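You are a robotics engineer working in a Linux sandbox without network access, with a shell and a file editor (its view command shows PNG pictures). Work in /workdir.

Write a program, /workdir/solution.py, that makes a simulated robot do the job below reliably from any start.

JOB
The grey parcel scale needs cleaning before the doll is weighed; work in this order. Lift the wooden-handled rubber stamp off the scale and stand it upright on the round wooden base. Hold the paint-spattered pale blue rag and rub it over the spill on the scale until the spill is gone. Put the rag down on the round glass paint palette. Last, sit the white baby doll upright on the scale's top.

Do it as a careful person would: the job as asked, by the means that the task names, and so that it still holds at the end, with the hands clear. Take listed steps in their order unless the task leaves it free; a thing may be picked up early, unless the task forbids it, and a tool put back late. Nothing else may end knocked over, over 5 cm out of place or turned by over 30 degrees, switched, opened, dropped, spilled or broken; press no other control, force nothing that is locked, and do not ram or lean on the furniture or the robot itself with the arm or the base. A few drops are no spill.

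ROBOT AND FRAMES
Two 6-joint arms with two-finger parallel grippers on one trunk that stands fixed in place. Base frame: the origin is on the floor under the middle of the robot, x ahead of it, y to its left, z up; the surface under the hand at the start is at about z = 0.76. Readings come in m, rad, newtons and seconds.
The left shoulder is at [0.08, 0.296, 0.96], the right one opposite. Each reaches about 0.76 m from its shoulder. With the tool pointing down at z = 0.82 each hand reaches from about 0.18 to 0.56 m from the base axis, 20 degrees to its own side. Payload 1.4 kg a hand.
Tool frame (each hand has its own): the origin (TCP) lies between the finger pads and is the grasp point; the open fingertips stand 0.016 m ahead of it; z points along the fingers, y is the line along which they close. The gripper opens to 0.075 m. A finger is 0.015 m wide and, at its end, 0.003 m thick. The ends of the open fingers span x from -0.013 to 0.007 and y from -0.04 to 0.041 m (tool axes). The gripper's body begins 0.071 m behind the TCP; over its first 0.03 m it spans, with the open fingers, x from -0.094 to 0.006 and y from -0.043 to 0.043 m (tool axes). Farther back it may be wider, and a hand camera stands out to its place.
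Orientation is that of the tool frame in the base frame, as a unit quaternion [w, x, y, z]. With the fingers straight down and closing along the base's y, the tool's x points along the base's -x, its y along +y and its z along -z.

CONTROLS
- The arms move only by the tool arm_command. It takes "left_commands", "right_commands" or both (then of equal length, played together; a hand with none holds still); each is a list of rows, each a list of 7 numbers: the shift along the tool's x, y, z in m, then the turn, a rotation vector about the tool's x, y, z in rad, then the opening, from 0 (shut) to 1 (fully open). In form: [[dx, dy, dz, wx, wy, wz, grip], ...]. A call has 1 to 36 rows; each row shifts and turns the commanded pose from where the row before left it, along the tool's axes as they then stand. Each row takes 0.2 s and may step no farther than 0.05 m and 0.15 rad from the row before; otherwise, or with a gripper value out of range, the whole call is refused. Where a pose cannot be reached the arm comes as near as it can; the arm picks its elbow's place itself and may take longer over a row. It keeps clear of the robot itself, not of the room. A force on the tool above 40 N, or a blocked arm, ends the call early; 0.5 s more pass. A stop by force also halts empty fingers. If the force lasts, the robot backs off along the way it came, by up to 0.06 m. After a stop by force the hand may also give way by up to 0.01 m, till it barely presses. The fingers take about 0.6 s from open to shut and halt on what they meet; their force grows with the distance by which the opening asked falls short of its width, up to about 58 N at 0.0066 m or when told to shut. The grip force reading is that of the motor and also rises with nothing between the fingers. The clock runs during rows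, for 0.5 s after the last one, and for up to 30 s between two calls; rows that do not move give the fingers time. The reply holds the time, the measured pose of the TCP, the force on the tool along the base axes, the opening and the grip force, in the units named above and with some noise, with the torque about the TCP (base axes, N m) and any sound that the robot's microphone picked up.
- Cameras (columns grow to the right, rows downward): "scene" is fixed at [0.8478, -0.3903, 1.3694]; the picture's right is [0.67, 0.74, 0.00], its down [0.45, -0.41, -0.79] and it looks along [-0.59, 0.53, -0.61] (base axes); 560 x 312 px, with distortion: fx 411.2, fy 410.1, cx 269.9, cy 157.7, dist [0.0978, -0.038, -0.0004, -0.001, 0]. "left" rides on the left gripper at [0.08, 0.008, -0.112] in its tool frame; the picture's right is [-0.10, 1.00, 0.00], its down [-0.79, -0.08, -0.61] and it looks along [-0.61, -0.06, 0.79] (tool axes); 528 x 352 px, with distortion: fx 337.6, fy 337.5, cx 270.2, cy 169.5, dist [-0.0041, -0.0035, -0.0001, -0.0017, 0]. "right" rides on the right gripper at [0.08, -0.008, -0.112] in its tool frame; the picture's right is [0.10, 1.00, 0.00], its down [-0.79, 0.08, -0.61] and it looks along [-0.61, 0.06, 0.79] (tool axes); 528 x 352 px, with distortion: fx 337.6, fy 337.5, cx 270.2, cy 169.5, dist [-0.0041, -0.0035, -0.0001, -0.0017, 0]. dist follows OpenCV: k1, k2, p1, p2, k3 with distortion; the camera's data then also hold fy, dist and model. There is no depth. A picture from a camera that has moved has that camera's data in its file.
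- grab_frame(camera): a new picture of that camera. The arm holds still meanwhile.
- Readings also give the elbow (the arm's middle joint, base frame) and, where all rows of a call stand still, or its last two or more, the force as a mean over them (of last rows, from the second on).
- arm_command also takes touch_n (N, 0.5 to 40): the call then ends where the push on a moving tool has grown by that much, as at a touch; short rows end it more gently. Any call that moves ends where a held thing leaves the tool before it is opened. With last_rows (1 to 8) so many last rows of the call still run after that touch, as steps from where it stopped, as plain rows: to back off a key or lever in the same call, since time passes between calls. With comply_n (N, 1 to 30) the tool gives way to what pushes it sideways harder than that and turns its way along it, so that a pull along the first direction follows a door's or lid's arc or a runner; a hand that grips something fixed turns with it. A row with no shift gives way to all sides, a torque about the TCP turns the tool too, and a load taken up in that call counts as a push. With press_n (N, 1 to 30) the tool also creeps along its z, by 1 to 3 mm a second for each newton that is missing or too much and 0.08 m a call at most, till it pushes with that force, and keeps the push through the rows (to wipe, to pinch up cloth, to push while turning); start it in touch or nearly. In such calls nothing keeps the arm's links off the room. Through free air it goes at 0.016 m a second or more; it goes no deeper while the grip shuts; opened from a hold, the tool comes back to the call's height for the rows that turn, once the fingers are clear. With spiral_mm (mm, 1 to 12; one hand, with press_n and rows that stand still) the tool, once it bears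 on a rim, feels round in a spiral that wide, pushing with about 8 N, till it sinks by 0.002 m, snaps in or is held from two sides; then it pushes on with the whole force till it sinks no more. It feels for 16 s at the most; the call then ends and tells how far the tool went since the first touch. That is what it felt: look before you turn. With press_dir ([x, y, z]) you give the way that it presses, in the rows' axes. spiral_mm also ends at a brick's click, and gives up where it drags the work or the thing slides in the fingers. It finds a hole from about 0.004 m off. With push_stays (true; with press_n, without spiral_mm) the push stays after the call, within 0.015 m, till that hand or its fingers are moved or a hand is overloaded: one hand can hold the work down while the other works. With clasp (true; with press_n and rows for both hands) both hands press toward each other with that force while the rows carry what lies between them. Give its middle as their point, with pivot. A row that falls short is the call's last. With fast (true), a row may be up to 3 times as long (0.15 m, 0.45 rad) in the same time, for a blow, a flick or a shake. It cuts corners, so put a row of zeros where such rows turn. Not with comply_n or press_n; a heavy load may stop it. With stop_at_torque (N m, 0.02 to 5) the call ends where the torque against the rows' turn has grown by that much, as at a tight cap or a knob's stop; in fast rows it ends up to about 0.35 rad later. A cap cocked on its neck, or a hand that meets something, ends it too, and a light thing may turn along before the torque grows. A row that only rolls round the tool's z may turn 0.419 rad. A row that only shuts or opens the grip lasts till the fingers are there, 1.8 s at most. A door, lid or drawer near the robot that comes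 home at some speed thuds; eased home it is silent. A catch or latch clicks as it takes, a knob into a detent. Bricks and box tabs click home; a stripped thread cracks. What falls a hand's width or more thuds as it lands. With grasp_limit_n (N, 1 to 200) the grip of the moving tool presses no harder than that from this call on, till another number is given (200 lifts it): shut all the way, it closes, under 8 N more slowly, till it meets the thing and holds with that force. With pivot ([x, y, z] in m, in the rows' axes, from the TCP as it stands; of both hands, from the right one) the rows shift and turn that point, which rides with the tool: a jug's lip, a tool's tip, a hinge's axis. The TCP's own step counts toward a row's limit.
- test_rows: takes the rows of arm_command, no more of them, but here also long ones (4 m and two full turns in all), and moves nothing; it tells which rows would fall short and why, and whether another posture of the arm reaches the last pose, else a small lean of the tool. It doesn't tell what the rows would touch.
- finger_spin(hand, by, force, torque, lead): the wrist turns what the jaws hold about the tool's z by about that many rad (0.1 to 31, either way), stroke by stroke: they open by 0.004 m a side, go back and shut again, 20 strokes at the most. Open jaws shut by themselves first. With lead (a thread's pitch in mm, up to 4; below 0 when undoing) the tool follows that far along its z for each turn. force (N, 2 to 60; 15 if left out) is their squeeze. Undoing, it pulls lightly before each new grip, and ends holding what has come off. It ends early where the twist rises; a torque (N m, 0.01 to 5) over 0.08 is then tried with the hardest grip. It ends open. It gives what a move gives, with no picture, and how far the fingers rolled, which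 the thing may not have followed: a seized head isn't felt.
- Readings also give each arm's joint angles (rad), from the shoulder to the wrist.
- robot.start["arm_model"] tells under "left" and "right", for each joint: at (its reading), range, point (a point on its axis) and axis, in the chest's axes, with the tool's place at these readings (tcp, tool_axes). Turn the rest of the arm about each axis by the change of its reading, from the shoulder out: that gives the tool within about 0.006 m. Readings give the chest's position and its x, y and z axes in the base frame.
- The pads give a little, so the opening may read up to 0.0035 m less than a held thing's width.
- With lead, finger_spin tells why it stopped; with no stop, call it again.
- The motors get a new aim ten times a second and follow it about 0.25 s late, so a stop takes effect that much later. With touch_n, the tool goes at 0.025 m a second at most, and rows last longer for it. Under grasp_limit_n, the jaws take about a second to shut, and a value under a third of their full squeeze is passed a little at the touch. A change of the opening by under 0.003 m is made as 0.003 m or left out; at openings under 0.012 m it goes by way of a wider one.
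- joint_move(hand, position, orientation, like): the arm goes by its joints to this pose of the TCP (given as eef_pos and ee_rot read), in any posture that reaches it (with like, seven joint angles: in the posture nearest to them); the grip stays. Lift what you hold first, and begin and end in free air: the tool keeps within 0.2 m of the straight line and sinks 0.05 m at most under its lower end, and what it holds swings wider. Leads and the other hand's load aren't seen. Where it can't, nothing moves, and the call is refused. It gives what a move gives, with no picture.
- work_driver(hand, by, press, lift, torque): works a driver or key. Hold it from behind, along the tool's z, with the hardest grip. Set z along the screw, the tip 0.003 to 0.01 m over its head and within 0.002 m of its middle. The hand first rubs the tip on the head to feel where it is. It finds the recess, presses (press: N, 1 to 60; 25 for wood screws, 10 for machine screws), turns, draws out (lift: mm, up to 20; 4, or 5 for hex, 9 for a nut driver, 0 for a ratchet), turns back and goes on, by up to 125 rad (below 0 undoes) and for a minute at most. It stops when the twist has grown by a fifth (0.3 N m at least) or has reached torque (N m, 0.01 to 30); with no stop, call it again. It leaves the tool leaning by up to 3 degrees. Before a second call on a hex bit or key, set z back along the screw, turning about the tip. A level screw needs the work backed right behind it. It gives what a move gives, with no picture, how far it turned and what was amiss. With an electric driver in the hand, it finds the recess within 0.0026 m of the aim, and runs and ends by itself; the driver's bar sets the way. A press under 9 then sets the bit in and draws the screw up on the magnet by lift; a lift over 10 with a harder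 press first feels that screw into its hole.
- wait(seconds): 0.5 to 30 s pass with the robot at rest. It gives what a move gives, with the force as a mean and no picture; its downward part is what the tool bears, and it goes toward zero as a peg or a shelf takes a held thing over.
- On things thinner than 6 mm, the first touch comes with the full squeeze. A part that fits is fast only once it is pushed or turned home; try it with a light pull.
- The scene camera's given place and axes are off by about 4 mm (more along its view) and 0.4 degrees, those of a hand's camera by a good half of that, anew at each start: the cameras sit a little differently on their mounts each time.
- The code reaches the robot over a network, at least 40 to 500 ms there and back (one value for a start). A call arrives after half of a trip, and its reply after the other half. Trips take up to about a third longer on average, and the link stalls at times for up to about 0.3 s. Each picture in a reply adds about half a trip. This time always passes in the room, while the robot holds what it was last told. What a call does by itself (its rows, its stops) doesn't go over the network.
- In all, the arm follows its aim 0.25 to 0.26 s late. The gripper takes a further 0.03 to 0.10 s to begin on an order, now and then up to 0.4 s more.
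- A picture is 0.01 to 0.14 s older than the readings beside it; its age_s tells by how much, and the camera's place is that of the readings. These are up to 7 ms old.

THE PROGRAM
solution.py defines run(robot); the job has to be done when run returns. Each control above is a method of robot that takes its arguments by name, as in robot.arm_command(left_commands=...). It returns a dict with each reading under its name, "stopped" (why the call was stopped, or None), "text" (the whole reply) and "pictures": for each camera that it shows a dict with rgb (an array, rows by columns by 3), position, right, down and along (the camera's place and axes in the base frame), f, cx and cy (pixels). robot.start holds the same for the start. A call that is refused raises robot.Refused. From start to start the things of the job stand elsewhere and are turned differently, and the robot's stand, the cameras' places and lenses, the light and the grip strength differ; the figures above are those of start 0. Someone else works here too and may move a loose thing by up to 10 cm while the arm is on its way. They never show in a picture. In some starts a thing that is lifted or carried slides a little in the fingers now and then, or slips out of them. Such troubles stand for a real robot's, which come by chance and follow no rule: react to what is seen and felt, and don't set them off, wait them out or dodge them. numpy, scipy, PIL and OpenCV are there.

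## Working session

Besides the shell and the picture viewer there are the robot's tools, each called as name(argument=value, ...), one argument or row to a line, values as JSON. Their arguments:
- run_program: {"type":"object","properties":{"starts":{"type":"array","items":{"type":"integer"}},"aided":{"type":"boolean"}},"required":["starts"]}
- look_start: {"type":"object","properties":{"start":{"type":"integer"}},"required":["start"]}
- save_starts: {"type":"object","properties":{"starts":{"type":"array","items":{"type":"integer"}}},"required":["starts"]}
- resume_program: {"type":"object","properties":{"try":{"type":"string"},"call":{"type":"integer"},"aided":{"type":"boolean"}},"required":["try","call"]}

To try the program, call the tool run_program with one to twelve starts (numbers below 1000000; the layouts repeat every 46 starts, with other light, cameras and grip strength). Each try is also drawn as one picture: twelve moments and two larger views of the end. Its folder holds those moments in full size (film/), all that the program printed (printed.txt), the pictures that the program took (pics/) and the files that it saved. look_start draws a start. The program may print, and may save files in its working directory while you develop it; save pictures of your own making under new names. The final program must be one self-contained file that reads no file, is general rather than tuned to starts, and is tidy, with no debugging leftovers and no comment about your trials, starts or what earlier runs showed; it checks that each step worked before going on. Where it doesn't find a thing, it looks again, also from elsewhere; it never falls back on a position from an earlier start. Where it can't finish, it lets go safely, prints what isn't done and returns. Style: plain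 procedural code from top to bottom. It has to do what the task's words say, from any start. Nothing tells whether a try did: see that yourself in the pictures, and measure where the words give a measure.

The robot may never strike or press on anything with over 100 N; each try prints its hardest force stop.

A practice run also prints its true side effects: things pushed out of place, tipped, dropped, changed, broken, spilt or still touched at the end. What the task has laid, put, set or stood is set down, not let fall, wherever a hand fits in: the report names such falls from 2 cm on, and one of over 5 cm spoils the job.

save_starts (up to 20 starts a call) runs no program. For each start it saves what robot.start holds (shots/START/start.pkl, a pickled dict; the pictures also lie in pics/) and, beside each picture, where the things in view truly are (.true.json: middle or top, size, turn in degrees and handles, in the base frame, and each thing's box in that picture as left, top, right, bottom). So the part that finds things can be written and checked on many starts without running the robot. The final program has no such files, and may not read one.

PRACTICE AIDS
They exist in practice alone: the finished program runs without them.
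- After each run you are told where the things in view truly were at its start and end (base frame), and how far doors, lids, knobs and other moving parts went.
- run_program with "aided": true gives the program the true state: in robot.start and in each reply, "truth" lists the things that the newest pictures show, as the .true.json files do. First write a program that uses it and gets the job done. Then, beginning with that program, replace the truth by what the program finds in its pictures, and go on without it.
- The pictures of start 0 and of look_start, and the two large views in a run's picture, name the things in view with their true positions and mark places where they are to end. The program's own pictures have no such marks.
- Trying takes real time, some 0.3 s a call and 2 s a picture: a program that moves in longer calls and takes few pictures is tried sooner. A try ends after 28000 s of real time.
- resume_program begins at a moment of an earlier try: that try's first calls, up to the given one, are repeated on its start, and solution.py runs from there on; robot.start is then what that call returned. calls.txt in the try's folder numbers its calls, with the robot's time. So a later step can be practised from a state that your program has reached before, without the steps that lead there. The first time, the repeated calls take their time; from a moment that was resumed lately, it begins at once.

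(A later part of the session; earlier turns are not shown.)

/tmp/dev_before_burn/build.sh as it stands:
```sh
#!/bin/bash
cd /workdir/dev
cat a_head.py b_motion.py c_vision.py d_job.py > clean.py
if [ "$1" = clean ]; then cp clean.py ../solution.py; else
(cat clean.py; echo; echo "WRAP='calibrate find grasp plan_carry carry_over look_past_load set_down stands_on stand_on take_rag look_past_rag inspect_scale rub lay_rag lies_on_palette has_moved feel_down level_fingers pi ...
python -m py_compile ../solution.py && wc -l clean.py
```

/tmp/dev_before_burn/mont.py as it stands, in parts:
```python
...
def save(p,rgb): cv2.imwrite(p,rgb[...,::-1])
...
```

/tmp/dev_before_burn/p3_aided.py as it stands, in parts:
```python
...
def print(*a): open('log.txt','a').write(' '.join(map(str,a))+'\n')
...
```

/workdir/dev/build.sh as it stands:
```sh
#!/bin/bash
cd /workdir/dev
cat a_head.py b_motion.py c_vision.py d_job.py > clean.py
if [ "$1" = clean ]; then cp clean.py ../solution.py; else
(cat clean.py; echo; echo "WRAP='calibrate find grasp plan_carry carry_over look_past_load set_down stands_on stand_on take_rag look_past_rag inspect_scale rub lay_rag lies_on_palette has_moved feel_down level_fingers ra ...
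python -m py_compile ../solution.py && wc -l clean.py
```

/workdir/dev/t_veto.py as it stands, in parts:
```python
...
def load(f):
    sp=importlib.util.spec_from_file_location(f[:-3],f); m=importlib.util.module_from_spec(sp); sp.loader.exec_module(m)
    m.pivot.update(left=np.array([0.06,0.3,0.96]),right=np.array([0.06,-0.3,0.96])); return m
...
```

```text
truly, at the start (base frame, m): rubber stamp middle [0.336, 0.119, 0.817], turned -158.0 degrees; display base top [0.528, -0.129, 0.771], turned -176.0 degrees; paint rag middle [0.253, 0.358, 0.761], its own corners [[0.143, 0.451, 0.761], [0.158, 0.254, 0.761], [0.356, 0.268, 0.761], [0.341, 0.465, 0.761]], 100% lying open; glass lid palette middle [0.481, 0.348, 0.768], turned -87.0 degrees; baby doll middle [0.269, -0.058, 0.795], turned 172.0 degrees; parcel scale pan top [0.298, 0.12, 0.778], turned -90.0 degrees; doll head middle [0.269, -0.06, 0.86], turned to 0.0 degrees (shut 0.0, open 90.0); doll right arm middle [0.232, -0.071, 0.805], turned to -0.0 degrees (shut 0.0, open 60.0); doll left arm middle [0.301, -0.081, 0.805], turned to -0.0 degrees (shut 0.0, open 60.0); doll right leg middle [0.239, -0.085, 0.771], turned to -0.0 degrees (shut 0.0, open 80.0); doll left leg middle [0.29, -0.092, 0.771], turned to -0.0 degrees (shut 0.0, open 80.0); parcel scale middle [0.28, 0.12, 0.769], turned -90.0 degrees; moss bag middle [0.529, 0.09, 0.77]; display base middle [0.528, -0.129, 0.766], turned -176.0 degrees; silicone finger cap middle [0.448, 0.507, 0.767], turned 161.0 degrees; glue trimming middle [0.602, 0.188, 0.761], its own corners [[0.588, 0.2, 0.761], [0.603, 0.182, 0.761], [0.614, 0.18, 0.761], [0.616, 0.187, 0.761]], 100% lying open
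truly, at the end (base frame, m): rubber stamp middle [0.529, -0.127, 0.811], turned 166.0 degrees; display base top [0.528, -0.129, 0.771], turned -176.0 degrees; paint rag middle [0.481, 0.389, 0.783], its own corners [[0.482, 0.408, 0.772], [0.438, 0.356, 0.78], [0.517, 0.353, 0.775], [0.543, 0.446, 0.761]], 30% lying open; glass lid palette middle [0.481, 0.348, 0.768], turned -87.0 degrees; baby doll middle [0.301, 0.115, 0.813], turned -176.0 degrees; silicone finger cap middle [0.448, 0.507, 0.767], turned 161.0 degrees; doll head middle [0.301, 0.113, 0.878], turned to -0.0 degrees (shut 0.0, open 90.0); silicone finger cap middle [0.5, 0.523, 0.767], turned -137.0 degrees; doll right arm middle [0.268, 0.094, 0.823], turned to -0.0 degrees (shut 0.0, open 60.0); parcel scale middle [0.28, 0.12, 0.769], turned -90.0 degrees; doll left arm middle [0.337, 0.099, 0.823], turned to -0.0 degrees (shut 0.0, open 60.0); silicone finger cap middle [0.53, 0.601, 0.767], turned -161.0 degrees; doll right leg middle [0.278, 0.082, 0.789], turned to 0.0 degrees (shut 0.0, open 80.0); doll left leg middle [0.329, 0.086, 0.789], turned to 0.0 degrees (shut 0.0, open 80.0); glue gun trigger middle [0.563, 0.649, 0.777], turned to -0.0 degrees (shut 0.0, open 17.0)
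truly, parts that move: doll head turns from 0 (shut) to 90 (open) degrees: 0 at the start, 0 to 0 on the way, -0 at the end; doll right arm turns from 0 (shut) to 60 (open) degrees: -0 at the start, -0 to -0 on the way, -0 at the end; doll left arm turns from 0 (shut) to 60 (open) degrees: -0 at the start, -0 to -0 on the way, -0 at the end; doll right leg turns from 0 (shut) to 80 (open) degrees: -0 at the start, -0 to -0 on the way, 0 at the end; doll left leg turns from 0 (shut) to 80 (open) degrees: -0 at the start, -0 to -0 on the way, 0 at the end; glue gun trigger turns from 0 (shut) to 17 (open) degrees: -0 at the start, -0 to -0 on the way, -0 at the end; parcel scale tare button slides from 0 (shut) to 2 (open) mm: -0 at the start, -0 to -0 on the way, -0 at the end
Done: find the things
Done: stand the stamp on the wooden base
Done: wipe the spill off the scale
Done: put the rag on the palette
Done: sit the doll on the scale

start 7028: the program ran to its end; ended at 224 s after 178 calls; force stops 0; side effects: none; picture: runs/059_start7028/film.png
truly, at the start (base frame, m): rubber stamp middle [0.353, 0.137, 0.817], turned -63.0 degrees; display base top [0.407, -0.159, 0.771], turned -37.0 degrees; paint rag middle [0.253, 0.358, 0.761], its own corners [[0.143, 0.451, 0.761], [0.158, 0.254, 0.761], [0.356, 0.268, 0.761], [0.341, 0.465, 0.761]], 100% lying open; glass lid palette middle [0.52, 0.356, 0.768], turned -88.0 degrees; baby doll middle [0.215, -0.072, 0.795], turned -122.0 degrees; parcel scale pan top [0.298, 0.12, 0.778], turned -90.0 degrees; doll head middle [0.217, -0.073, 0.86], turned to -0.0 degrees (shut 0.0, open 90.0); doll left arm middle [0.249, -0.053, 0.805], turned to -0.0 degrees (shut 0.0, open 60.0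); doll left leg middle [0.255, -0.067, 0.771], turned to 0.0 degrees (shut 0.0, open 80.0); doll right arm middle [0.212, -0.111, 0.805], turned to -0.0 degrees (shut 0.0, open 60.0); parcel scale tare button middle [0.194, 0.065, 0.779], slid to -0.0 (shut 0.0, open 0.002); doll right leg middle [0.228, -0.11, 0.771], turned to 0.0 degrees (shut 0.0, open 80.0); parcel scale middle [0.28, 0.12, 0.769], turned -90.0 degrees; display base middle [0.407, -0.159, 0.766], turned -37.0 degrees; moss bag middle [0.529, 0.09, 0.77]; silicone finger cap middle [0.448, 0.507, 0.767], turned 161.0 degrees
truly, at the end (base frame, m): rubber stamp middle [0.407, -0.161, 0.811], turned -96.0 degrees; display base top [0.407, -0.159, 0.771], turned -37.0 degrees; paint rag middle [0.528, 0.359, 0.786], its own corners [[0.565, 0.395, 0.782], [0.47, 0.335, 0.774], [0.486, 0.357, 0.775], [0.576, 0.428, 0.765]], 23% lying open; glass lid palette middle [0.52, 0.356, 0.768], turned -88.0 degrees; baby doll middle [0.298, 0.114, 0.813], turned -100.0 degrees; silicone finger cap middle [0.448, 0.507, 0.767], turned 161.0 degrees; doll left arm middle [0.322, 0.145, 0.823], turned to -0.0 degrees (shut 0.0, open 60.0); doll head middle [0.3, 0.114, 0.878], turned to 0.0 degrees (shut 0.0, open 90.0); silicone finger cap middle [0.5, 0.523, 0.767], turned -137.0 degrees; doll left leg middle [0.333, 0.134, 0.789], turned to 0.0 degrees (shut 0.0, open 80.0); parcel scale middle [0.28, 0.12, 0.769], turned -90.0 degrees; doll right arm middle [0.311, 0.077, 0.823], turned to -0.0 degrees (shut 0.0, open 60.0); display base middle [0.407, -0.159, 0.766], turned -37.0 degrees; doll right leg middle [0.325, 0.084, 0.789], turned to 0.0 degrees (shut 0.0, open 80.0); silicone finger cap middle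 [0.53, 0.601, 0.767], turned -161.0 degrees; glue gun trigger middle [0.563, 0.649, 0.777], turned to -0.0 degrees (shut 0.0, open 17.0)
truly, parts that move: doll head turns from 0 (shut) to 90 (open) degrees: -0 at the start, -0 to -0 on the way, 0 at the end; doll left arm turns from 0 (shut) to 60 (open) degrees: -0 at the start, -0 to -0 on the way, -0 at the end; doll left leg turns from 0 (shut) to 80 (open) degrees: 0 at the start, 0 to 0 on the way, 0 at the end; doll right arm turns from 0 (shut) to 60 (open) degrees: -0 at the start, -0 to -0 on the way, -0 at the end; parcel scale tare button slides from 0 (shut) to 2 (open) mm: -0 at the start, -0 to -0 on the way, -0 at the end; doll right leg turns from 0 (shut) to 80 (open) degrees: 0 at the start, 0 to 0 on the way, 0 at the end; glue gun trigger turns from 0 (shut) to 17 (open) degrees: -0 at the start, -0 to -0 on the way, -0 at the end
Done: find the things
Done: stand the stamp on the wooden base
Done: wipe the spill off the scale
Done: put the rag on the palette
Done: sit the doll on the scale

start 7032: the program ran to its end; ended at 284 s after 186 calls; force stops 0; side effects: none; picture: runs/059_start7032/film.png
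truly, at the start (base frame, m): rubber stamp middle [0.335, 0.127, 0.817], turned -160.0 degrees; display base top [0.479, -0.129, 0.771], turned -176.0 degrees; paint rag middle [0.253, 0.358, 0.761], its own corners [[0.143, 0.451, 0.761], [0.158, 0.254, 0.761], [0.356, 0.268, 0.761], [0.341, 0.465, 0.761]], 100% lying open; glass lid palette middle [0.501, 0.32, 0.768], turned 174.0 degrees; baby doll middle [0.33, -0.08, 0.795], turned -141.0 degrees; parcel scale pan top [0.298, 0.12, 0.778], turned -90.0 degrees; doll head middle [0.331, -0.082, 0.86], turned to 0.0 degrees (shut 0.0, open 90.0); doll left arm middle [0.368, -0.072, 0.805], turned to -0.0 degrees (shut 0.0, open 60.0); doll right arm middle [0.315, -0.116, 0.805], turned to -0.0 degrees (shut 0.0, open 60.0); parcel scale tare button middle [0.194, 0.065, 0.779], slid to -0.0 (shut 0.0, open 0.002); parcel scale middle [0.28, 0.12, 0.769], turned -90.0 degrees; doll left leg middle [0.369, -0.088, 0.771], turned to -0.0 degrees (shut 0.0, open 80.0); doll right leg middle [0.33, -0.12, 0.771], turned to 0.0 degrees (shut 0.0, open 80.0); silicone finger cap middle [0.448, 0.507, 0.767], turned 161.0 degrees; display base middle [0.479, -0.129, 0.766], turned -176.0 degrees; moss bag middle [0.529, 0.09, 0.77]
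truly, at the end (base frame, m): rubber stamp middle [0.484, -0.13, 0.811], turned 165.0 degrees; display base top [0.479, -0.129, 0.771], turned -176.0 degrees; paint rag middle [0.502, 0.321, 0.79], its own corners [[0.523, 0.353, 0.774], [0.468, 0.305, 0.775], [0.472, 0.323, 0.776], [0.553, 0.382, 0.769]], 24% lying open; glass lid palette middle [0.501, 0.32, 0.768], turned 174.0 degrees; baby doll middle [0.302, 0.13, 0.813], turned -121.0 degrees; parcel scale pan top [0.298, 0.12, 0.778], turned -90.0 degrees; silicone finger cap middle [0.448, 0.507, 0.767], turned 161.0 degrees; doll head middle [0.304, 0.129, 0.878], turned to 1.4 degrees (shut 0.0, open 90.0); doll left arm middle [0.336, 0.15, 0.823], turned to -0.0 degrees (shut 0.0, open 60.0); silicone finger cap middle [0.5, 0.523, 0.767], turned -137.0 degrees; doll left leg middle [0.342, 0.136, 0.789], turned to -0.0 degrees (shut 0.0, open 80.0); parcel scale middle [0.28, 0.12, 0.769], turned -90.0 degrees; doll right arm middle [0.3, 0.091, 0.823], turned to -0.0 degrees (shut 0.0, open 60.0); doll right leg middle [0.316, 0.092, 0.789], turned to -0.0 degrees (shut 0.0, open 80.0); silicone finger cap middle [0.53, 0.601, 0.767], turned -161.0 degrees; parcel scale tare button middle [0.194, 0.065, 0.779], slid to -0.0 (shut 0.0, open 0.002)
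truly, parts that move: doll head turns from 0 (shut) to 90 (open) degrees: 0 at the start, 0 to 1.4 on the way, 1.4 at the end; doll left arm turns from 0 (shut) to 60 (open) degrees: -0 at the start, -0 to -0 on the way, -0 at the end; doll right arm turns from 0 (shut) to 60 (open) degrees: -0 at the start, -0 to -0 on the way, -0 at the end; parcel scale tare button slides from 0 (shut) to 2 (open) mm: -0 at the start, -0 to -0 on the way, -0 at the end; doll left leg turns from 0 (shut) to 80 (open) degrees: -0 at the start, -0 to -0 on the way, -0 at the end; doll right leg turns from 0 (shut) to 80 (open) degrees: 0 at the start, 0 to 0 on the way, -0 at the end; glue gun trigger turns from 0 (shut) to 17 (open) degrees: -0 at the start, -0 to -0 on the way, -0 at the end
Done: find the things
Done: stand the stamp on the wooden base
Done: wipe the spill off the scale
Done: put the rag on the palette
Done: sit the doll on the scale

start 7036: the program ran to its end; ended at 256 s after 195 calls; force stops 0; side effects: none; picture: runs/059_start7036/film.png
truly, at the start (base frame, m): rubber stamp middle [0.356, 0.125, 0.817], turned -159.0 degrees; display base top [0.487, -0.053, 0.771], turned 155.0 degrees; paint rag middle [0.253, 0.358, 0.761], its own corners [[0.143, 0.451, 0.761], [0.158, 0.254, 0.761], [0.356, 0.268, 0.761], [0.341, 0.465, 0.761]], 100% lying open; glass lid palette middle [0.481, 0.343, 0.768], turned -91.0 degrees; baby doll middle [0.294, -0.119, 0.795], turned 103.0 degrees; parcel scale pan top [0.298, 0.12, 0.778], turned -90.0 degrees; doll head middle [0.292, -0.12, 0.86], turned to -0.0 degrees (shut 0.0, open 90.0); doll right arm middle [0.268, -0.089, 0.805], turned to -0.0 degrees (shut 0.0, open 60.0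); doll right leg middle [0.258, -0.101, 0.771], turned to -0.0 degrees (shut 0.0, open 80.0); parcel scale middle [0.28, 0.12, 0.769], turned -90.0 degrees; doll left arm middle [0.284, -0.157, 0.805], turned to -0.0 degrees (shut 0.0, open 60.0); doll left leg middle [0.269, -0.151, 0.771], turned to 0.0 degrees (shut 0.0, open 80.0); display base middle [0.487, -0.053, 0.766], turned 155.0 degrees; silicone finger cap middle [0.448, 0.507, 0.767], turned 161.0 degrees; moss bag middle [0.529, 0.09, 0.77]; silicone finger cap middle [0.5, 0.523, 0.767], turned -137.0 degrees
truly, at the end (base frame, m): rubber stamp middle [0.486, -0.053, 0.811], turned 176.0 degrees; display base top [0.487, -0.053, 0.771], turned 155.0 degrees; paint rag middle [0.477, 0.341, 0.788], its own corners [[0.503, 0.369, 0.775], [0.433, 0.384, 0.773], [0.467, 0.313, 0.775], [0.543, 0.304, 0.77]], 25% lying open; glass lid palette middle [0.481, 0.343, 0.768], turned -91.0 degrees; baby doll middle [0.297, 0.12, 0.813], turned 127.0 degrees; parcel scale pan top [0.298, 0.12, 0.778], turned -90.0 degrees; doll right arm middle [0.262, 0.136, 0.823], turned to -0.0 degrees (shut 0.0, open 60.0); doll head middle [0.296, 0.118, 0.878], turned to -0.1 degrees (shut 0.0, open 90.0); silicone finger cap middle [0.448, 0.507, 0.767], turned 161.0 degrees; doll right leg middle [0.257, 0.121, 0.789], turned to 0.0 degrees (shut 0.0, open 80.0); parcel scale middle [0.28, 0.12, 0.769], turned -90.0 degrees; silicone finger cap middle [0.5, 0.523, 0.767], turned -137.0 degrees; doll left arm middle [0.303, 0.081, 0.823], turned to -0.0 degrees (shut 0.0, open 60.0); parcel scale tare button middle [0.194, 0.065, 0.779], slid to -0.0 (shut 0.0, open 0.002); silicone finger cap middle [0.53, 0.601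, 0.767], turned -161.0 degrees
truly, parts that move: doll head turns from 0 (shut) to 90 (open) degrees: -0 at the start, -0.1 to -0 on the way, -0.1 at the end; doll right arm turns from 0 (shut) to 60 (open) degrees: -0 at the start, -0 to -0 on the way, -0 at the end; doll right leg turns from 0 (shut) to 80 (open) degrees: -0 at the start, -0 to -0 on the way, 0 at the end; doll left arm turns from 0 (shut) to 60 (open) degrees: -0 at the start, -0 to -0 on the way, -0 at the end; doll left leg turns from 0 (shut) to 80 (open) degrees: 0 at the start, 0 to 0 on the way, 0 at the end; glue gun trigger turns from 0 (shut) to 17 (open) degrees: -0 at the start, -0 to -0 on the way, -0 at the end; parcel scale tare button slides from 0 (shut) to 2 (open) mm: -0 at the start, -0 to -0 on the way, -0 at the end
Done: find the things
Done: stand the stamp on the wooden base
Done: wipe the spill off the scale
Done: put the rag on the palette
Done: sit the doll on the scale

start 7040: the program ran to its end; ended at 257 s after 181 calls; force stops 0; side effects: none; picture: runs/059_start7040/film.png
truly, at the start (base frame, m): rubber stamp middle [0.433, 0.107, 0.817], turned -140.0 degrees; display base top [0.647, -0.09, 0.771], turned -123.0 degrees; paint rag middle [0.353, 0.358, 0.761], its own corners [[0.243, 0.451, 0.761], [0.258, 0.254, 0.761], [0.456, 0.268, 0.761], [0.441, 0.465, 0.761]], 100% lying open; glass lid palette middle [0.585, 0.366, 0.768], turned 14.0 degrees; baby doll middle [0.287, -0.089, 0.795], turned 123.0 degrees; parcel scale pan top [0.398, 0.12, 0.778], turned -90.0 degrees; doll head middle [0.285, -0.09, 0.86], turned to -0.0 degrees (shut 0.0, open 90.0); doll right arm middle [0.253, -0.07, 0.805], turned to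 -0.0 degrees (shut 0.0, open 60.0); doll left arm middle [0.29, -0.128, 0.805], turned to -0.0 degrees (shut 0.0, open 60.0); parcel scale tare button middle [0.294, 0.065, 0.779], slid to -0.0 (shut 0.0, open 0.002); doll right leg middle [0.247, -0.085, 0.771], turned to -0.0 degrees (shut 0.0, open 80.0); doll left leg middle [0.275, -0.127, 0.771], turned to -0.0 degrees (shut 0.0, open 80.0); parcel scale middle [0.38, 0.12, 0.769], turned -90.0 degrees; silicone finger cap middle [0.548, 0.507, 0.767], turned 161.0 degrees; moss bag middle [0.629, 0.09, 0.77]; silicone finger cap middle [0.6, 0.523, 0.767], turned -137.0 degrees
truly, at the end (base frame, m): rubber stamp middle [0.65, -0.092, 0.811], turned -151.0 degrees; display base top [0.647, -0.09, 0.771], turned -123.0 degrees; paint rag middle [0.59, 0.364, 0.788], its own corners [[0.543, 0.379, 0.775], [0.557, 0.359, 0.78], [0.626, 0.399, 0.778], [0.622, 0.381, 0.778]], 25% lying open; glass lid palette middle [0.585, 0.366, 0.768], turned 14.0 degrees; baby doll middle [0.403, 0.125, 0.813], turned 132.0 degrees; parcel scale pan top [0.398, 0.12, 0.778], turned -90.0 degrees; doll right arm middle [0.366, 0.138, 0.823], turned to -0.0 degrees (shut 0.0, open 60.0); doll head middle [0.402, 0.123, 0.878], turned to 0.1 degrees (shut 0.0, open 90.0); silicone finger cap middle [0.548, 0.507, 0.767], turned 161.0 degrees; doll right leg middle [0.363, 0.123, 0.789], turned to 0.0 degrees (shut 0.0, open 80.0); parcel scale middle [0.38, 0.12, 0.769], turned -90.0 degrees; doll left arm middle [0.413, 0.087, 0.823], turned to -0.0 degrees (shut 0.0, open 60.0); silicone finger cap middle [0.6, 0.523, 0.767], turned -137.0 degrees; doll left leg middle [0.397, 0.085, 0.789], turned to 0.0 degrees (shut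 0.0, open 80.0)
truly, parts that move: doll head turns from 0 (shut) to 90 (open) degrees: -0 at the start, -0 to 0.1 on the way, 0.1 at the end; doll right arm turns from 0 (shut) to 60 (open) degrees: -0 at the start, -0 to -0 on the way, -0 at the end; doll left arm turns from 0 (shut) to 60 (open) degrees: -0 at the start, -0 to -0 on the way, -0 at the end; parcel scale tare button slides from 0 (shut) to 2 (open) mm: -0 at the start, -0 to -0 on the way, -0 at the end; doll right leg turns from 0 (shut) to 80 (open) degrees: -0 at the start, -0 to -0 on the way, 0 at the end; doll left leg turns from 0 (shut) to 80 (open) degrees: -0 at the start, -0 to -0 on the way, 0 at the end; glue gun trigger turns from 0 (shut) to 17 (open) degrees: -0 at the start, -0 to -0 on the way, -0 at the end
Done: find the things
Done: stand the stamp on the wooden base
Done: wipe the spill off the scale
Done: put the rag on the palette
Done: sit the doll on the scale

start 7044: the program ran to its end; ended at 295 s after 180 calls; force stops 0; side effects: none; picture: runs/059_start7044/film.png
truly, at the start (base frame, m): rubber stamp middle [0.334, 0.117, 0.817], turned 106.0 degrees; display base top [0.496, -0.093, 0.771], turned -20.0 degrees; paint rag middle [0.253, 0.358, 0.761], its own corners [[0.143, 0.451, 0.761], [0.158, 0.254, 0.761], [0.356, 0.268, 0.761], [0.341, 0.465, 0.761]], 100% lying open; glass lid palette middle [0.501, 0.324, 0.768], turned -178.0 degrees; baby doll middle [0.277, -0.239, 0.795], turned 72.0 degrees; parcel scale pan top [0.298, 0.12, 0.778], turned -90.0 degrees; parcel scale tare button middle [0.194, 0.065, 0.779], slid to -0.0 (shut 0.0, open 0.002); doll right arm middle [0.271, -0.2, 0.805], turned to -0.0 degrees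 (shut 0.0, open 60.0); parcel scale middle [0.28, 0.12, 0.769], turned -90.0 degrees; doll head middle [0.275, -0.238, 0.86], turned to 0.0 degrees (shut 0.0, open 90.0); doll right leg middle [0.256, -0.205, 0.771], turned to -0.0 degrees (shut 0.0, open 80.0); doll left arm middle [0.249, -0.266, 0.805], turned to -0.0 degrees (shut 0.0, open 60.0); display base middle [0.496, -0.093, 0.766], turned -20.0 degrees; moss bag middle [0.529, 0.09, 0.77]; glue trimming middle [0.602, 0.188, 0.761], its own corners [[0.588, 0.2, 0.761], [0.603, 0.182, 0.761], [0.614, 0.18, 0.761], [0.616, 0.187, 0.761]], 100% lying open; silicone finger cap middle [0.448, 0.507, 0.767], turned 161.0 degrees
truly, at the end (base frame, m): rubber stamp middle [0.491, -0.095, 0.811], turned 76.0 degrees; display base top [0.496, -0.093, 0.771], turned -20.0 degrees; paint rag middle [0.482, 0.332, 0.788], its own corners [[0.547, 0.346, 0.773], [0.496, 0.295, 0.777], [0.455, 0.301, 0.773], [0.492, 0.392, 0.771]], 21% lying open; glass lid palette middle [0.501, 0.324, 0.768], turned -178.0 degrees; baby doll middle [0.305, 0.126, 0.813], turned 117.0 degrees; parcel scale pan top [0.298, 0.12, 0.778], turned -90.0 degrees; silicone finger cap middle [0.448, 0.507, 0.767], turned 161.0 degrees; doll head middle [0.303, 0.125, 0.878], turned to -2.4 degrees (shut 0.0, open 90.0); doll right leg middle [0.265, 0.134, 0.789], turned to 0.0 degrees (shut 0.0, open 80.0); silicone finger cap middle [0.5, 0.523, 0.767], turned -137.0 degrees; parcel scale middle [0.28, 0.12, 0.769], turned -90.0 degrees; doll left arm middle [0.304, 0.086, 0.823], turned to -0.0 degrees (shut 0.0, open 60.0); doll left leg middle [0.289, 0.089, 0.789], turned to 0.0 degrees (shut 0.0, open 80.0); silicone finger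 cap middle [0.53, 0.601, 0.767], turned -161.0 degrees; parcel scale tare button middle [0.194, 0.065, 0.779], slid to -0.0 (shut 0.0, open 0.002); glue gun trigger middle [0.563, 0.649, 0.777], turned to -0.0 degrees (shut 0.0, open 17.0)
truly, parts that move: parcel scale tare button slides from 0 (shut) to 2 (open) mm: -0 at the start, -0 to -0 on the way, -0 at the end; doll right arm turns from 0 (shut) to 60 (open) degrees: -0 at the start, -0 to -0 on the way, -0 at the end; doll head turns from 0 (shut) to 90 (open) degrees: 0 at the start, -2.4 to 0 on the way, -2.4 at the end; doll right leg turns from 0 (shut) to 80 (open) degrees: -0 at the start, -0 to -0 on the way, 0 at the end; doll left arm turns from 0 (shut) to 60 (open) degrees: -0 at the start, -0 to -0 on the way, -0 at the end; glue gun trigger turns from 0 (shut) to 17 (open) degrees: -0 at the start, -0 to -0 on the way, -0 at the end; doll left leg turns from 0 (shut) to 80 (open) degrees: -0 at the start, -0 to -0 on the way, 0 at the end
Done: find the things
Done: stand the stamp on the wooden base
Done: wipe the spill off the scale
Done: put the rag on the palette
Done: sit the doll on the scale
```

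View /workdir/runs/059_start7020/film.png

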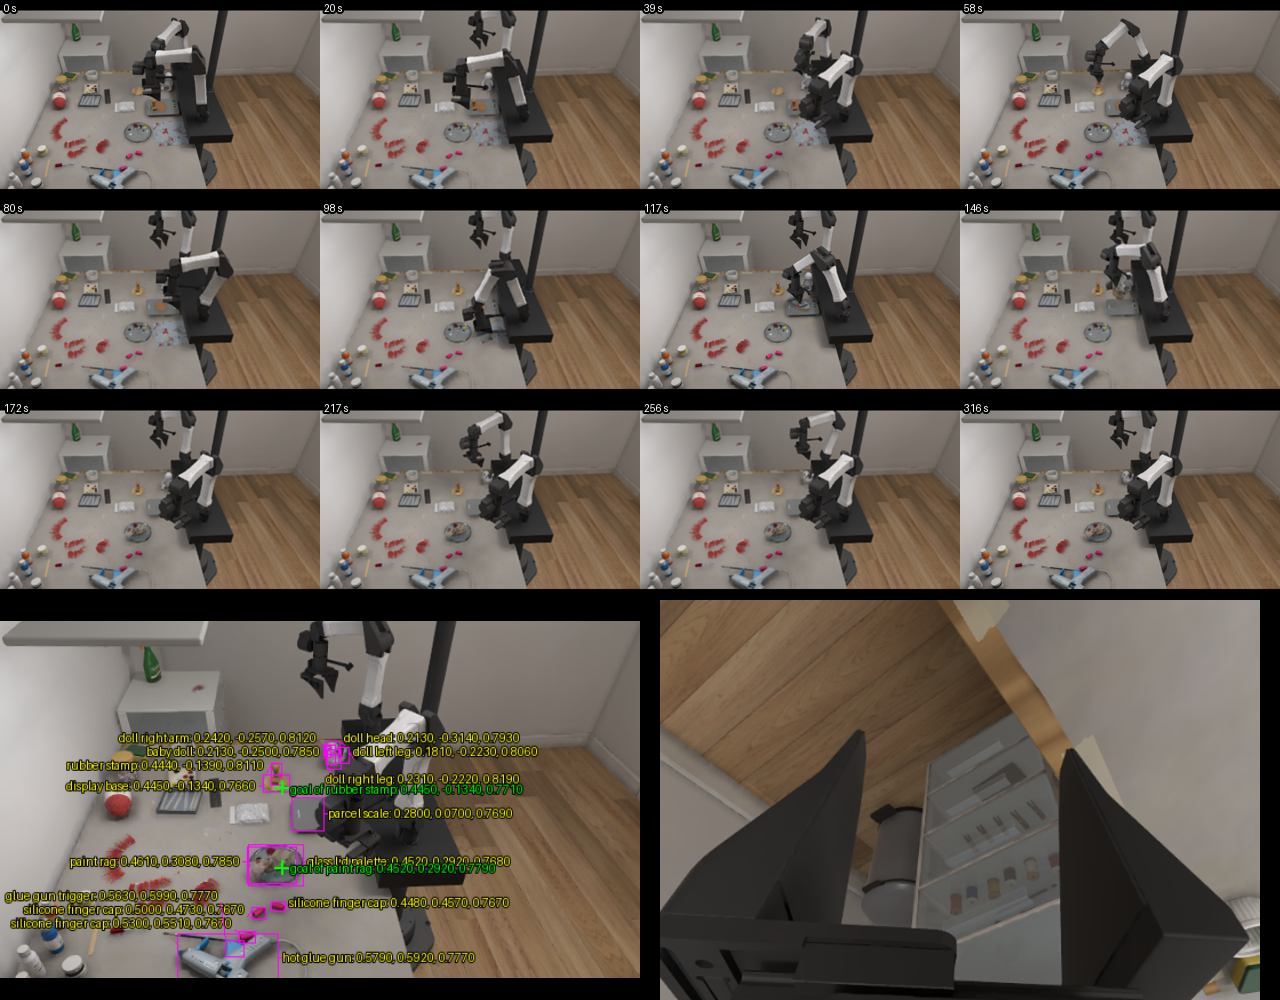

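```bash
cd /workdir/runs/059_start7020; ls; ls pics | grep -v json | tr '\n' ' '; echo; sed -n 140,290p calls.txt | cut -c1-170
```

```text
calls.txt
film
film.png
pics
printed.txt
solution.py
000_left.png 000_right.png 000_scene.png 004_scene.png 006_left.png 010_left.png 013_left.png 015_left.png 019_right.png 022_right.png 026_right.png 028_right.png 030_right.png 033_right.png 035_right.png 042_right.png 045_right.png 047_right.png 054_right.png 055_scene.png 059_scene.png 083_right.png 088_left.png 092_left.png 094_scene.png 113_right.png 116_right.png 121_left.png 127_scene.png 145_right.png 149_right.png 152_left.png 157_scene.png 163_left.png 167_right.png 170_right.png 174_right.png 177_right.png 179_right.png 184_right.png 191_right.png 193_right.png 196_right.png 200_right.png 203_right.png 206_right.png 209_right.png 212_right.png 215_right.png 217_right.png 219_right.png 222_right.png 224_right.png 227_right.png 229_right.png 231_right.png 233_right.png 236_right.png 238_right.png 240_right.png 242_right.png 244_right.png 247_right.png 251_right.png 254_right.png 257_right.png 260_right.png 263_right.png 266_right.png 270_left.png 273_left.png 275_left.png 277_left.png 279_left.png 281_left.png 283_left.png 287_right.png 290_right.png 293_right.png 296_right.png 299_right.png 302_right.png 306_left.png 309_left.png 311_left.png 313_left.png 315_left.png 317_left.png 319_left.png 
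140 169.7 s arm_command
141 169.8 s grab_frame
142 171.8 s arm_command
143 175.4 s arm_command
144 175.4 s grab_frame
145 176.1 s test_rows
146 177.9 s arm_command
147 177.9 s grab_frame
148 178.8 s test_rows
149 178.9 s test_rows
150 180.0 s arm_command
151 180.1 s grab_frame
152 182.3 s arm_command
153 182.4 s grab_frame
154 184.6 s arm_command
155 184.7 s grab_frame
156 186.5 s arm_command
157 187.2 s arm_command
158 188.0 s arm_command
159 188.7 s arm_command
160 188.8 s grab_frame
161 191.4 s arm_command
162 194.2 s arm_command
163 196.2 s wait
164 197.2 s arm_command
165 198.9 s arm_command
166 199.0 s grab_frame
167 200.9 s arm_command
168 200.9 s grab_frame
169 201.6 s test_rows
170 203.6 s arm_command
171 203.6 s grab_frame
172 204.5 s test_rows
173 205.4 s arm_command
174 205.5 s grab_frame
175 206.3 s test_rows
176 207.6 s arm_command
177 207.7 s grab_frame
178 208.5 s test_rows
179 210.2 s arm_command
180 210.2 s grab_frame
181 211.1 s test_rows
182 212.3 s arm_command
183 212.3 s grab_frame
184 213.2 s test_rows
185 214.6 s arm_command
186 214.7 s grab_frame
187 216.8 s arm_command
188 216.9 s grab_frame
189 219.0 s arm_command
190 219.0 s grab_frame
191 221.9 s arm_command
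192 222.0 s grab_frame
193 222.7 s test_rows
194 224.1 s arm_command
195 224.1 s grab_frame
196 225.9 s arm_command
197 226.0 s grab_frame
198 229.4 s arm_command
199 229.5 s grab_frame
200 231.6 s arm_command
201 231.6 s grab_frame
202 234.5 s arm_command
203 234.5 s grab_frame
204 238.3 s arm_command
205 238.3 s grab_frame
206 242.0 s arm_command
207 242.1 s grab_frame
208 244.2 s arm_command
209 244.3 s grab_frame
210 246.3 s arm_command
211 246.4 s grab_frame
212 248.5 s arm_command
213 248.6 s grab_frame
214 251.3 s arm_command
215 251.3 s grab_frame
216 252.1 s test_rows
217 253.7 s arm_command
218 253.8 s grab_frame
219 254.6 s test_rows
220 256.0 s arm_command
221 256.1 s grab_frame
222 256.9 s test_rows
223 257.8 s arm_command
224 257.9 s grab_frame
225 258.7 s test_rows
226 259.4 s arm_command
227 259.5 s grab_frame
228 259.6 s test_rows
229 260.6 s arm_command
230 260.6 s grab_frame
231 260.8 s test_rows
232 261.9 s arm_command
233 262.0 s grab_frame
234 262.1 s test_rows
235 263.7 s arm_command
236 263.8 s grab_frame
237 265.0 s arm_command
238 265.0 s test_rows
239 268.0 s arm_command
240 268.1 s grab_frame
241 270.9 s arm_command
242 270.9 s grab_frame
243 272.6 s arm_command
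244 272.7 s grab_frame
245 274.6 s arm_command
246 274.6 s grab_frame
247 275.7 s arm_command
248 275.7 s grab_frame
249 277.1 s arm_command
250 277.2 s grab_frame
251 278.2 s arm_command
252 278.3 s grab_frame
253 283.2 s arm_command
254 286.8 s arm_command
255 286.8 s grab_frame
256 287.5 s test_rows
257 290.5 s arm_command
258 290.5 s grab_frame
259 291.3 s test_rows
260 292.1 s arm_command
261 292.1 s grab_frame
262 292.2 s test_rows
263 293.2 s arm_command
264 293.3 s grab_frame
265 293.4 s test_rows
266 294.6 s arm_command
267 294.6 s grab_frame
268 294.8 s test_rows
269 296.3 s arm_command
270 296.4 s grab_frame
271 297.6 s arm_command
272 297.7 s test_rows
273 300.7 s arm_command
274 300.8 s grab_frame
275 303.5 s arm_command
276 303.6 s grab_frame
277 305.4 s arm_command
278 305.4 s grab_frame
279 307.1 s arm_command
280 307.2 s grab_frame
281 308.2 s arm_command
282 308.3 s grab_frame
283 309.7 s arm_command
284 309.8 s grab_frame
285 310.8 s arm_command
286 310.8 s grab_frame
287 315.7 s arm_command
```

```bash
cd /workdir/runs/059_start7020; python - <<'E'
from PIL import Image,ImageDraw
import json
names=['170_right','174_right','177_right','179_right','184_right','191_right','193_right','196_right','200_right']
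W=Image.new('RGB',(528*3,352*3))
for k,n in enumerate(names):
    im=Image.open(f'pics/{n}.png').convert('RGB'); d=ImageDraw.Draw(im); j=json.load(open(f'pics/{n}.json')); d.text((4,4),n+str([round(x,3) for x in j['position']]),fill=(255,255,0)); W.paste(im,(k%3*528,k//3*352))
W.save('/workdir/dev/m1.png')
print(j)
E
cat /workdir/dev/z_log.py
```

```text
{'position': [0.1778, -0.2458, 1.0908], 'right': [-0.5802, 0.8145, 0.0089], 'down': [0.6526, 0.4584, 0.6032], 'along': [0.4873, 0.3557, -0.7975], 'f': 337.6, 'cx': 270.2, 'cy': 169.5, 'fy': 337.5, 'dist': [-0.0041, -0.0035, -0.0001, -0.0017, 0], 'model': 'radial', 'age_s': 0.087}


import pickle, time, traceback
SHOTS=[]; LAST={}; DEPTH=[0]
def log(*a): open('log.txt','a').write(f"{now.get('clock',0):6.1f} "+' '*DEPTH[0]+' '.join(map(str,a))+'\n')
TN=dict(scale='parcel scale',base='display base',palette='glass lid palette',rag='paint rag',stamp='rubber stamp',doll='doll head'); TN[FALLEN]='doll head'
def _true(name):
    t=LAST.get((TN[name],False))
    return None if t is None else np.array(t['handles'][0] if name in BALLS else t['centre'])
def _track(r):
    for t in r.get('truth') or []:
        k=(t['name'],'top' in t)
        if k in LAST and not k[1] and t['name'] in('rubber stamp','display base','paint rag','glass lid palette','baby doll','parcel scale','moss bag'):
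            o,c=np.array(LAST[k]['centre']),np.array(t['centre'])
            if np.linalg.norm(o-c)>0.004 and not any(h in t['name'] for h in held.values()): log('MOVED',t['name'],o,'->',c,t.get('yaw'),t.get('tilt'))
        LAST[k]=t
def _fmt(a):
    if isinstance(a,np.ndarray): return str(a.round(3).tolist()) if a.size<=4 else f'<{a.shape}>'
    if isinstance(a,dict): return 'view'
    if isinstance(a,(float,np.floating)): return f'{a:.3f}'
    if isinstance(a,(tuple,list)): return '('+','.join(map(_fmt,a))+')' if len(a)<4 else '[..]'
    return str(a)
STACK=[]
def _wrap(fn):
    f=globals()[fn]
    def g(*a,**k):
        log('>',fn,*map(_fmt,a)); DEPTH[0]+=1; STACK.append(fn)
        try: r=f(*a,**k)
        finally: DEPTH[0]-=1; STACK.pop()
        extra=''
        if a and isinstance(a[0],str) and a[0] in HANDS: h=a[0]; extra=f"tcp {_fmt(pose(h)[0])} op {now[h+'_opening']} {now[h+'_finger_force']} Fz {now[h+'_wrist_force'][2]}"
        if fn=='calibrate' and r: extra=f"bias {np.degrees(Rotation.from_matrix(bias[h][0]).as_rotvec()).round(1)} {_fmt(bias[h][1])}"
        if fn in('carry_over','set_down','grasp'): extra+=' '+' '.join(f"{n}:{LAST[n,False]['centre']} tilt {LAST[n,False].get('tilt')}" for n in('rubber stamp','baby doll') if (n,False) in LAST)
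        log('<',fn,_fmt(r),extra); return r
    globals()[fn]=g
for _f in WRAP:
    if _f in globals(): _wrap(_f)
_play=play
def play(hand,rows,**o):
    was=held.get(hand); ok=_play(hand,rows,**o)
    if not ok: log('STOP',hand,was,held.get(hand),STOPS[-1:],_fmt(pose(hand)[0]),now[hand+'_opening'])
    return ok
_look=look
def look(c):
    v=_look(c); v['index']=len(SHOTS)-1; return v
_grab=grab
def grab(c):
    n=len(SHOTS); p=_grab(c); k=len(SHOTS)-n
    SHOTS[n:]=[s for s in SHOTS[n:] if s['pic'] is p]
    if k>1: log('BRACKET',c,k,round(burnt_out(p),3))
    return p
_locate=locate; _rating=rating; RATES=[]
def rating(v,n,p):
    r=_rating(v,n,p); RATES.append((round(float(r),2),p)); return r
def locate(v,name,middle,*a,**k):
    RATES.clear(); t0=time.time(); p=_locate(v,name,middle,*a,**k); T=_true(name); ok=p is not None; last=things.get(name)
    mine=[r for r,q in RATES if ok and q is p]; other=[r for r,q in RATES if not ok or flat(q-p)>0.02]
    log('spot' if ok else 'MISS',name,f"#{v['index']}",v['hand'] or 'scene',_fmt(p) if ok else '','r',mine or [0],'other',max(other,default=None),'shift',None if last is None or not ok else (1e3*(p-last)[:3]).round().astype(int),'err',None if T is None or not ok else (1e3*(p[:3]-T)).round().astype(int),f'{time.time()-t0:.1f}s')
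    return p
STOPS=[]
class Spy:
    def __init__(s,r): s.r=r; s.start=r.start; s.Refused=r.Refused
    def __getattr__(s,k): return getattr(s.r,k)
    def arm_command(s,**k):
        r=s.r.arm_command(**k); _track(r)
        if r['stopped']: STOPS.append(r['stopped'])
        snd=[l for l in r['text'].split('\n') if 'sound' in l.lower() or 'heard' in l.lower()]
        if snd: log('SOUND',snd)
        return r
    def grab_frame(s,camera):
        r=s.r.grab_frame(camera=camera); _track(r)
        SHOTS.append(dict(cam=camera,tag='/'.join(STACK[-2:]),pic=r['pictures'][camera],truth=list(LAST.values()),r={k:v for k,v in now.items() if k not in('pictures','truth','arm_model')},bias=dict(bias),held=dict(held),things=dict(things),crumpled=set(crumpled),tints={k:list(v) for k,v in tints.items()}))
        return r
_run=run
def run(r):
    SHOTS.clear(); LAST.clear(); _track(r.start)
    try: _run(Spy(r))
    except Exception: log(traceback.format_exc()); raise
    finally: log('END'); pickle.dump(SHOTS,open('shots.pkl','wb'))
```

View /workdir/dev/m1.png

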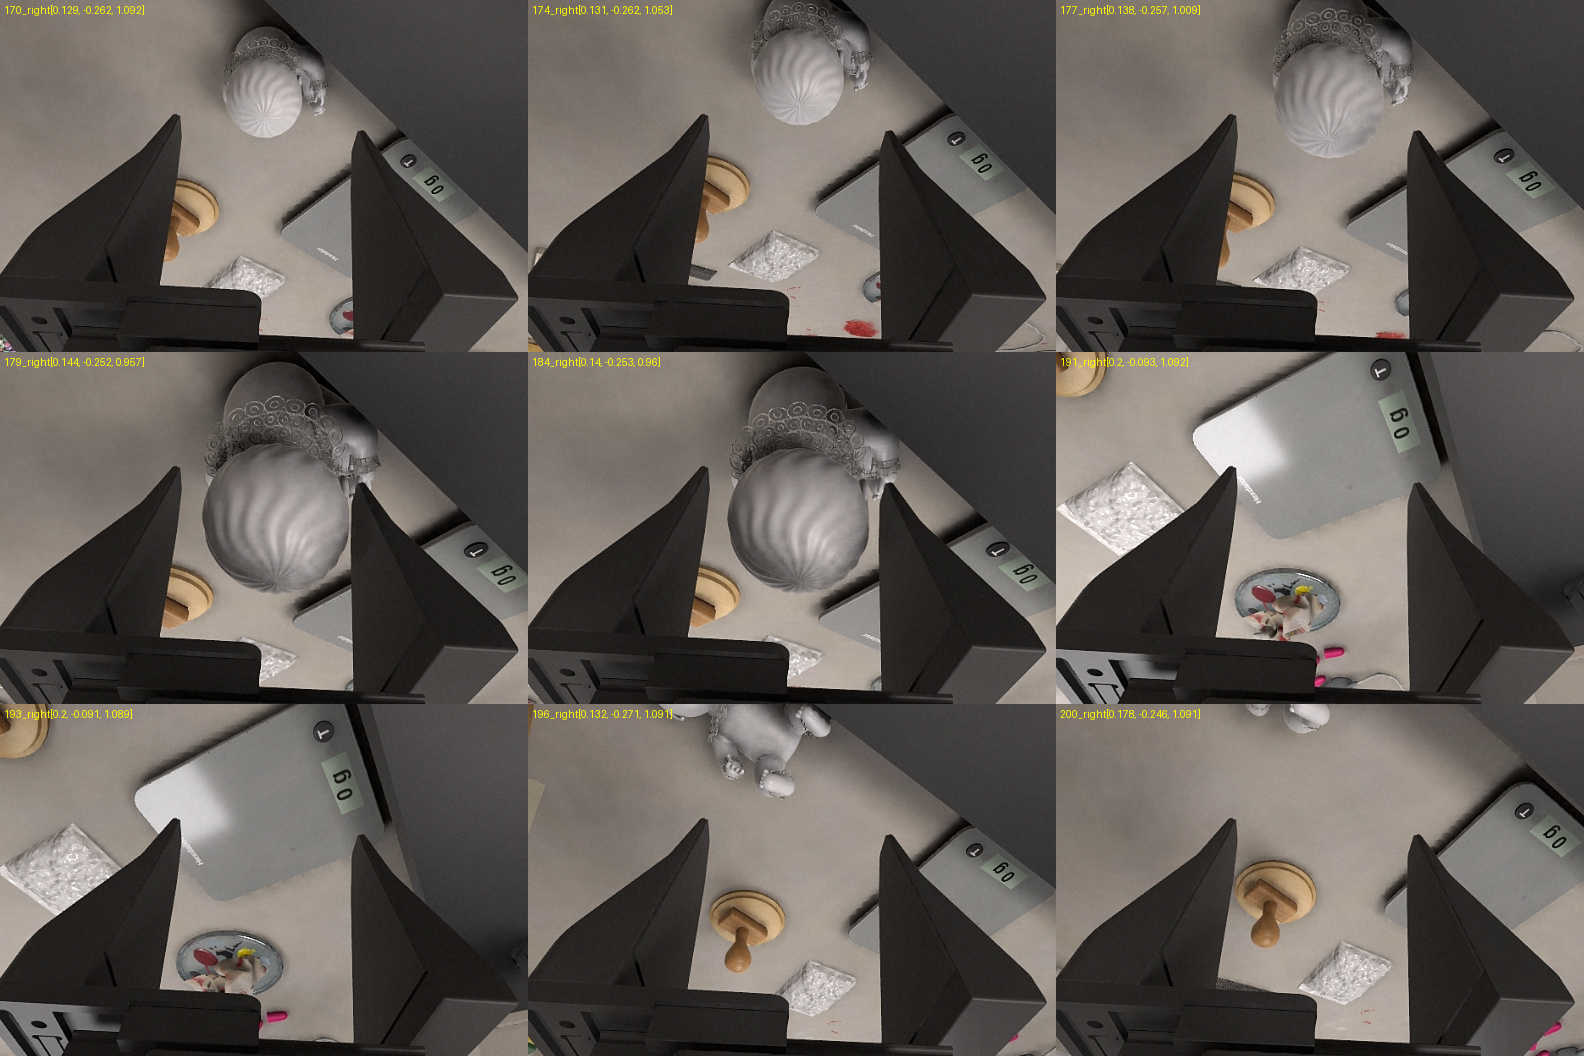

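```bash
cd /workdir/dev; ./build.sh; cat f_drop2.py; cat f_res.py | head -40
```

```text
1219 clean.py

RNG=[None]
def info(name):
    if name=='doll': b=LAST['baby doll',False]; return np.array(LAST['doll head',False]['centre']),np.array(b['centre']),b.get('tilt')
    b=LAST['rubber stamp',False]; return np.array(b['handles'][0]),np.array(b['centre']),b.get('tilt')
def drops(hand,name,target):
    rng=RNG[0]
    for k in range(4):
        if not (find(target,hand) and find(name,hand)): return
        lean,axes=plan_carry(hand,name,target)
        if axes is None or not grasp(hand,name,axes): let_go(hand); continue
        p=pose(hand)[0]; height=TOPS['scale']+0.022+STANDS[name]
        move(hand,[max(p[0],0.255),p[1],height],step=0.012,within=0.005)
        goal=at_height(seat(target),height); t=rng.uniform(0.3,0.8)
        if name=='stamp' and k: goal=at_height(on_scale(PAN)+(0.05,-0.2,0),height)
        start=pose(hand); mid=start[0]+t*(goal-start[0]); ax=attitude(bearing(hand,mid),lean)
        rows=rows_through(hand,path_through(hand,[(mid,ax),(mid+0.06*(goal-p)/np.linalg.norm(goal-p),ax)],0.02))
        for r in rows[-3:]: r[6]=1.0
        held.pop(hand); grip[hand]=1.0; play(hand,rows); now.update(robot.wait(seconds=1.5)); p=pose(hand)[0]; let_go(hand)
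        things[name]=np.append(at_height(p,things[name][2]),0)
        STACK.append('fallen'+name); look_at(hand,p); STACK.pop()
        ball,body,tilt=info(name); log('DROP',name,k,_fmt(p),'ball',_fmt(ball),'body',_fmt(body),'tilt',tilt,'axis',_fmt((body-ball)/np.linalg.norm(body-ball)))
        if tilt and tilt>30:
            STACK.append('lying'+name); look_at(hand,ball); look_at(hand,ball,back=0.06); look_at(hand,ball,aside=0.05); look('scene'); STACK.pop(); things.pop(name); return
def job(r):
    global robot
    robot=r; now.update(r.start); RNG[0]=np.random.default_rng(int(abs(r.start['pictures']['scene']['position'][0])*1e4))
    for hand in HANDS:
        grip[hand]=1.0; pivot[hand]=at_height(robot.start["arm_model"][hand]["point"][0], now["chest position"][2])
    prepare(); drops('right','stamp','base'); drops('right','doll','scale'); clear_hands()
_run=job
def restore(r):
    global robot
    robot=Spy(r); now.update(r.start); _track(r.start)
    pivot.update(left=np.array([0.06,0.3,0.96]),right=np.array([0.06,-0.3,0.96])); grip.update(left=1.0,right=1.0)
    bias['left']=(np.array([[0.9989535923549047, -0.03711525394595401, -0.026724113563566767], [0.03600368752257291, 0.998512784829501, -0.04093840515715131], [0.028203808360006927, 0.03993340026295645, 0.9988042194231211]]),np.array([-0.001136378381650871, -0.006705625754733113, 0.008921380635128484]))
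    bias['right']=(np.array([[0.999925995026051, 0.011212131532951919, -0.004721501630747722], [-0.011484726075506824, 0.9979895889770252, -0.06232881645305664], [0.004013170583459364, 0.06237842896351296, 0.99804450104287]]),np.array([0.00034103741929433773, 0.008076348975416495, -0.008277369440890109]))
    things['scale']=np.array([0.2831158634184235, 0.16809073653256373, 0.7785670850565102, 0.003443409151373326])
    things['base']=np.array([0.5112282947272992, -0.06280924941002215, 0.7734081250894969, 0.22107476998997902])
    things['palette']=np.array([0.4831689398076568, 0.38721015091192323, 0.7729887673085792, -0.016829093863281772])
    things['rag']=np.array([0.4892965733387389, 0.38955127831904157, 0.762, 0.0])
    things['doll']=np.array([0.3466410374192943, -0.08502365102458351, 0.8547033262917646, 0.0])
    things['stamp']=np.array([0.5127244003360896, -0.06037438501716593, 0.8250848736224932, 2.801194200339535e-23])
    tints['scene']=[np.array([4.745135489272548, 0.06575450978404065, 0.013316827812848382])]*5
    tints['left']=[np.array([4.84970871070771, 0.15465702982123777, 0.0022034372506481233])]*5
    tints['right']=[np.array([5.041856690556656, 0.08448742187371781, 0.01393457655362928])]*5
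TN[FALLEN]='doll head'
_so=stand_on; FIRST=[1]
def stand_on(*a):
    if FIRST: FIRST.pop(); return False
    return _so(*a)
def run(r):
    SHOTS.clear(); LAST.clear(); restore(r)
    try:
        set_grip('right',1.0); things.pop('doll',None)
        log('SEATED',seat_doll()); clear_hand('right'); clear_hand('left')
    except Exception: log(traceback.format_exc()); raise
    finally: log('END'); pickle.dump(SHOTS,open('shots.pkl','wb'))
```

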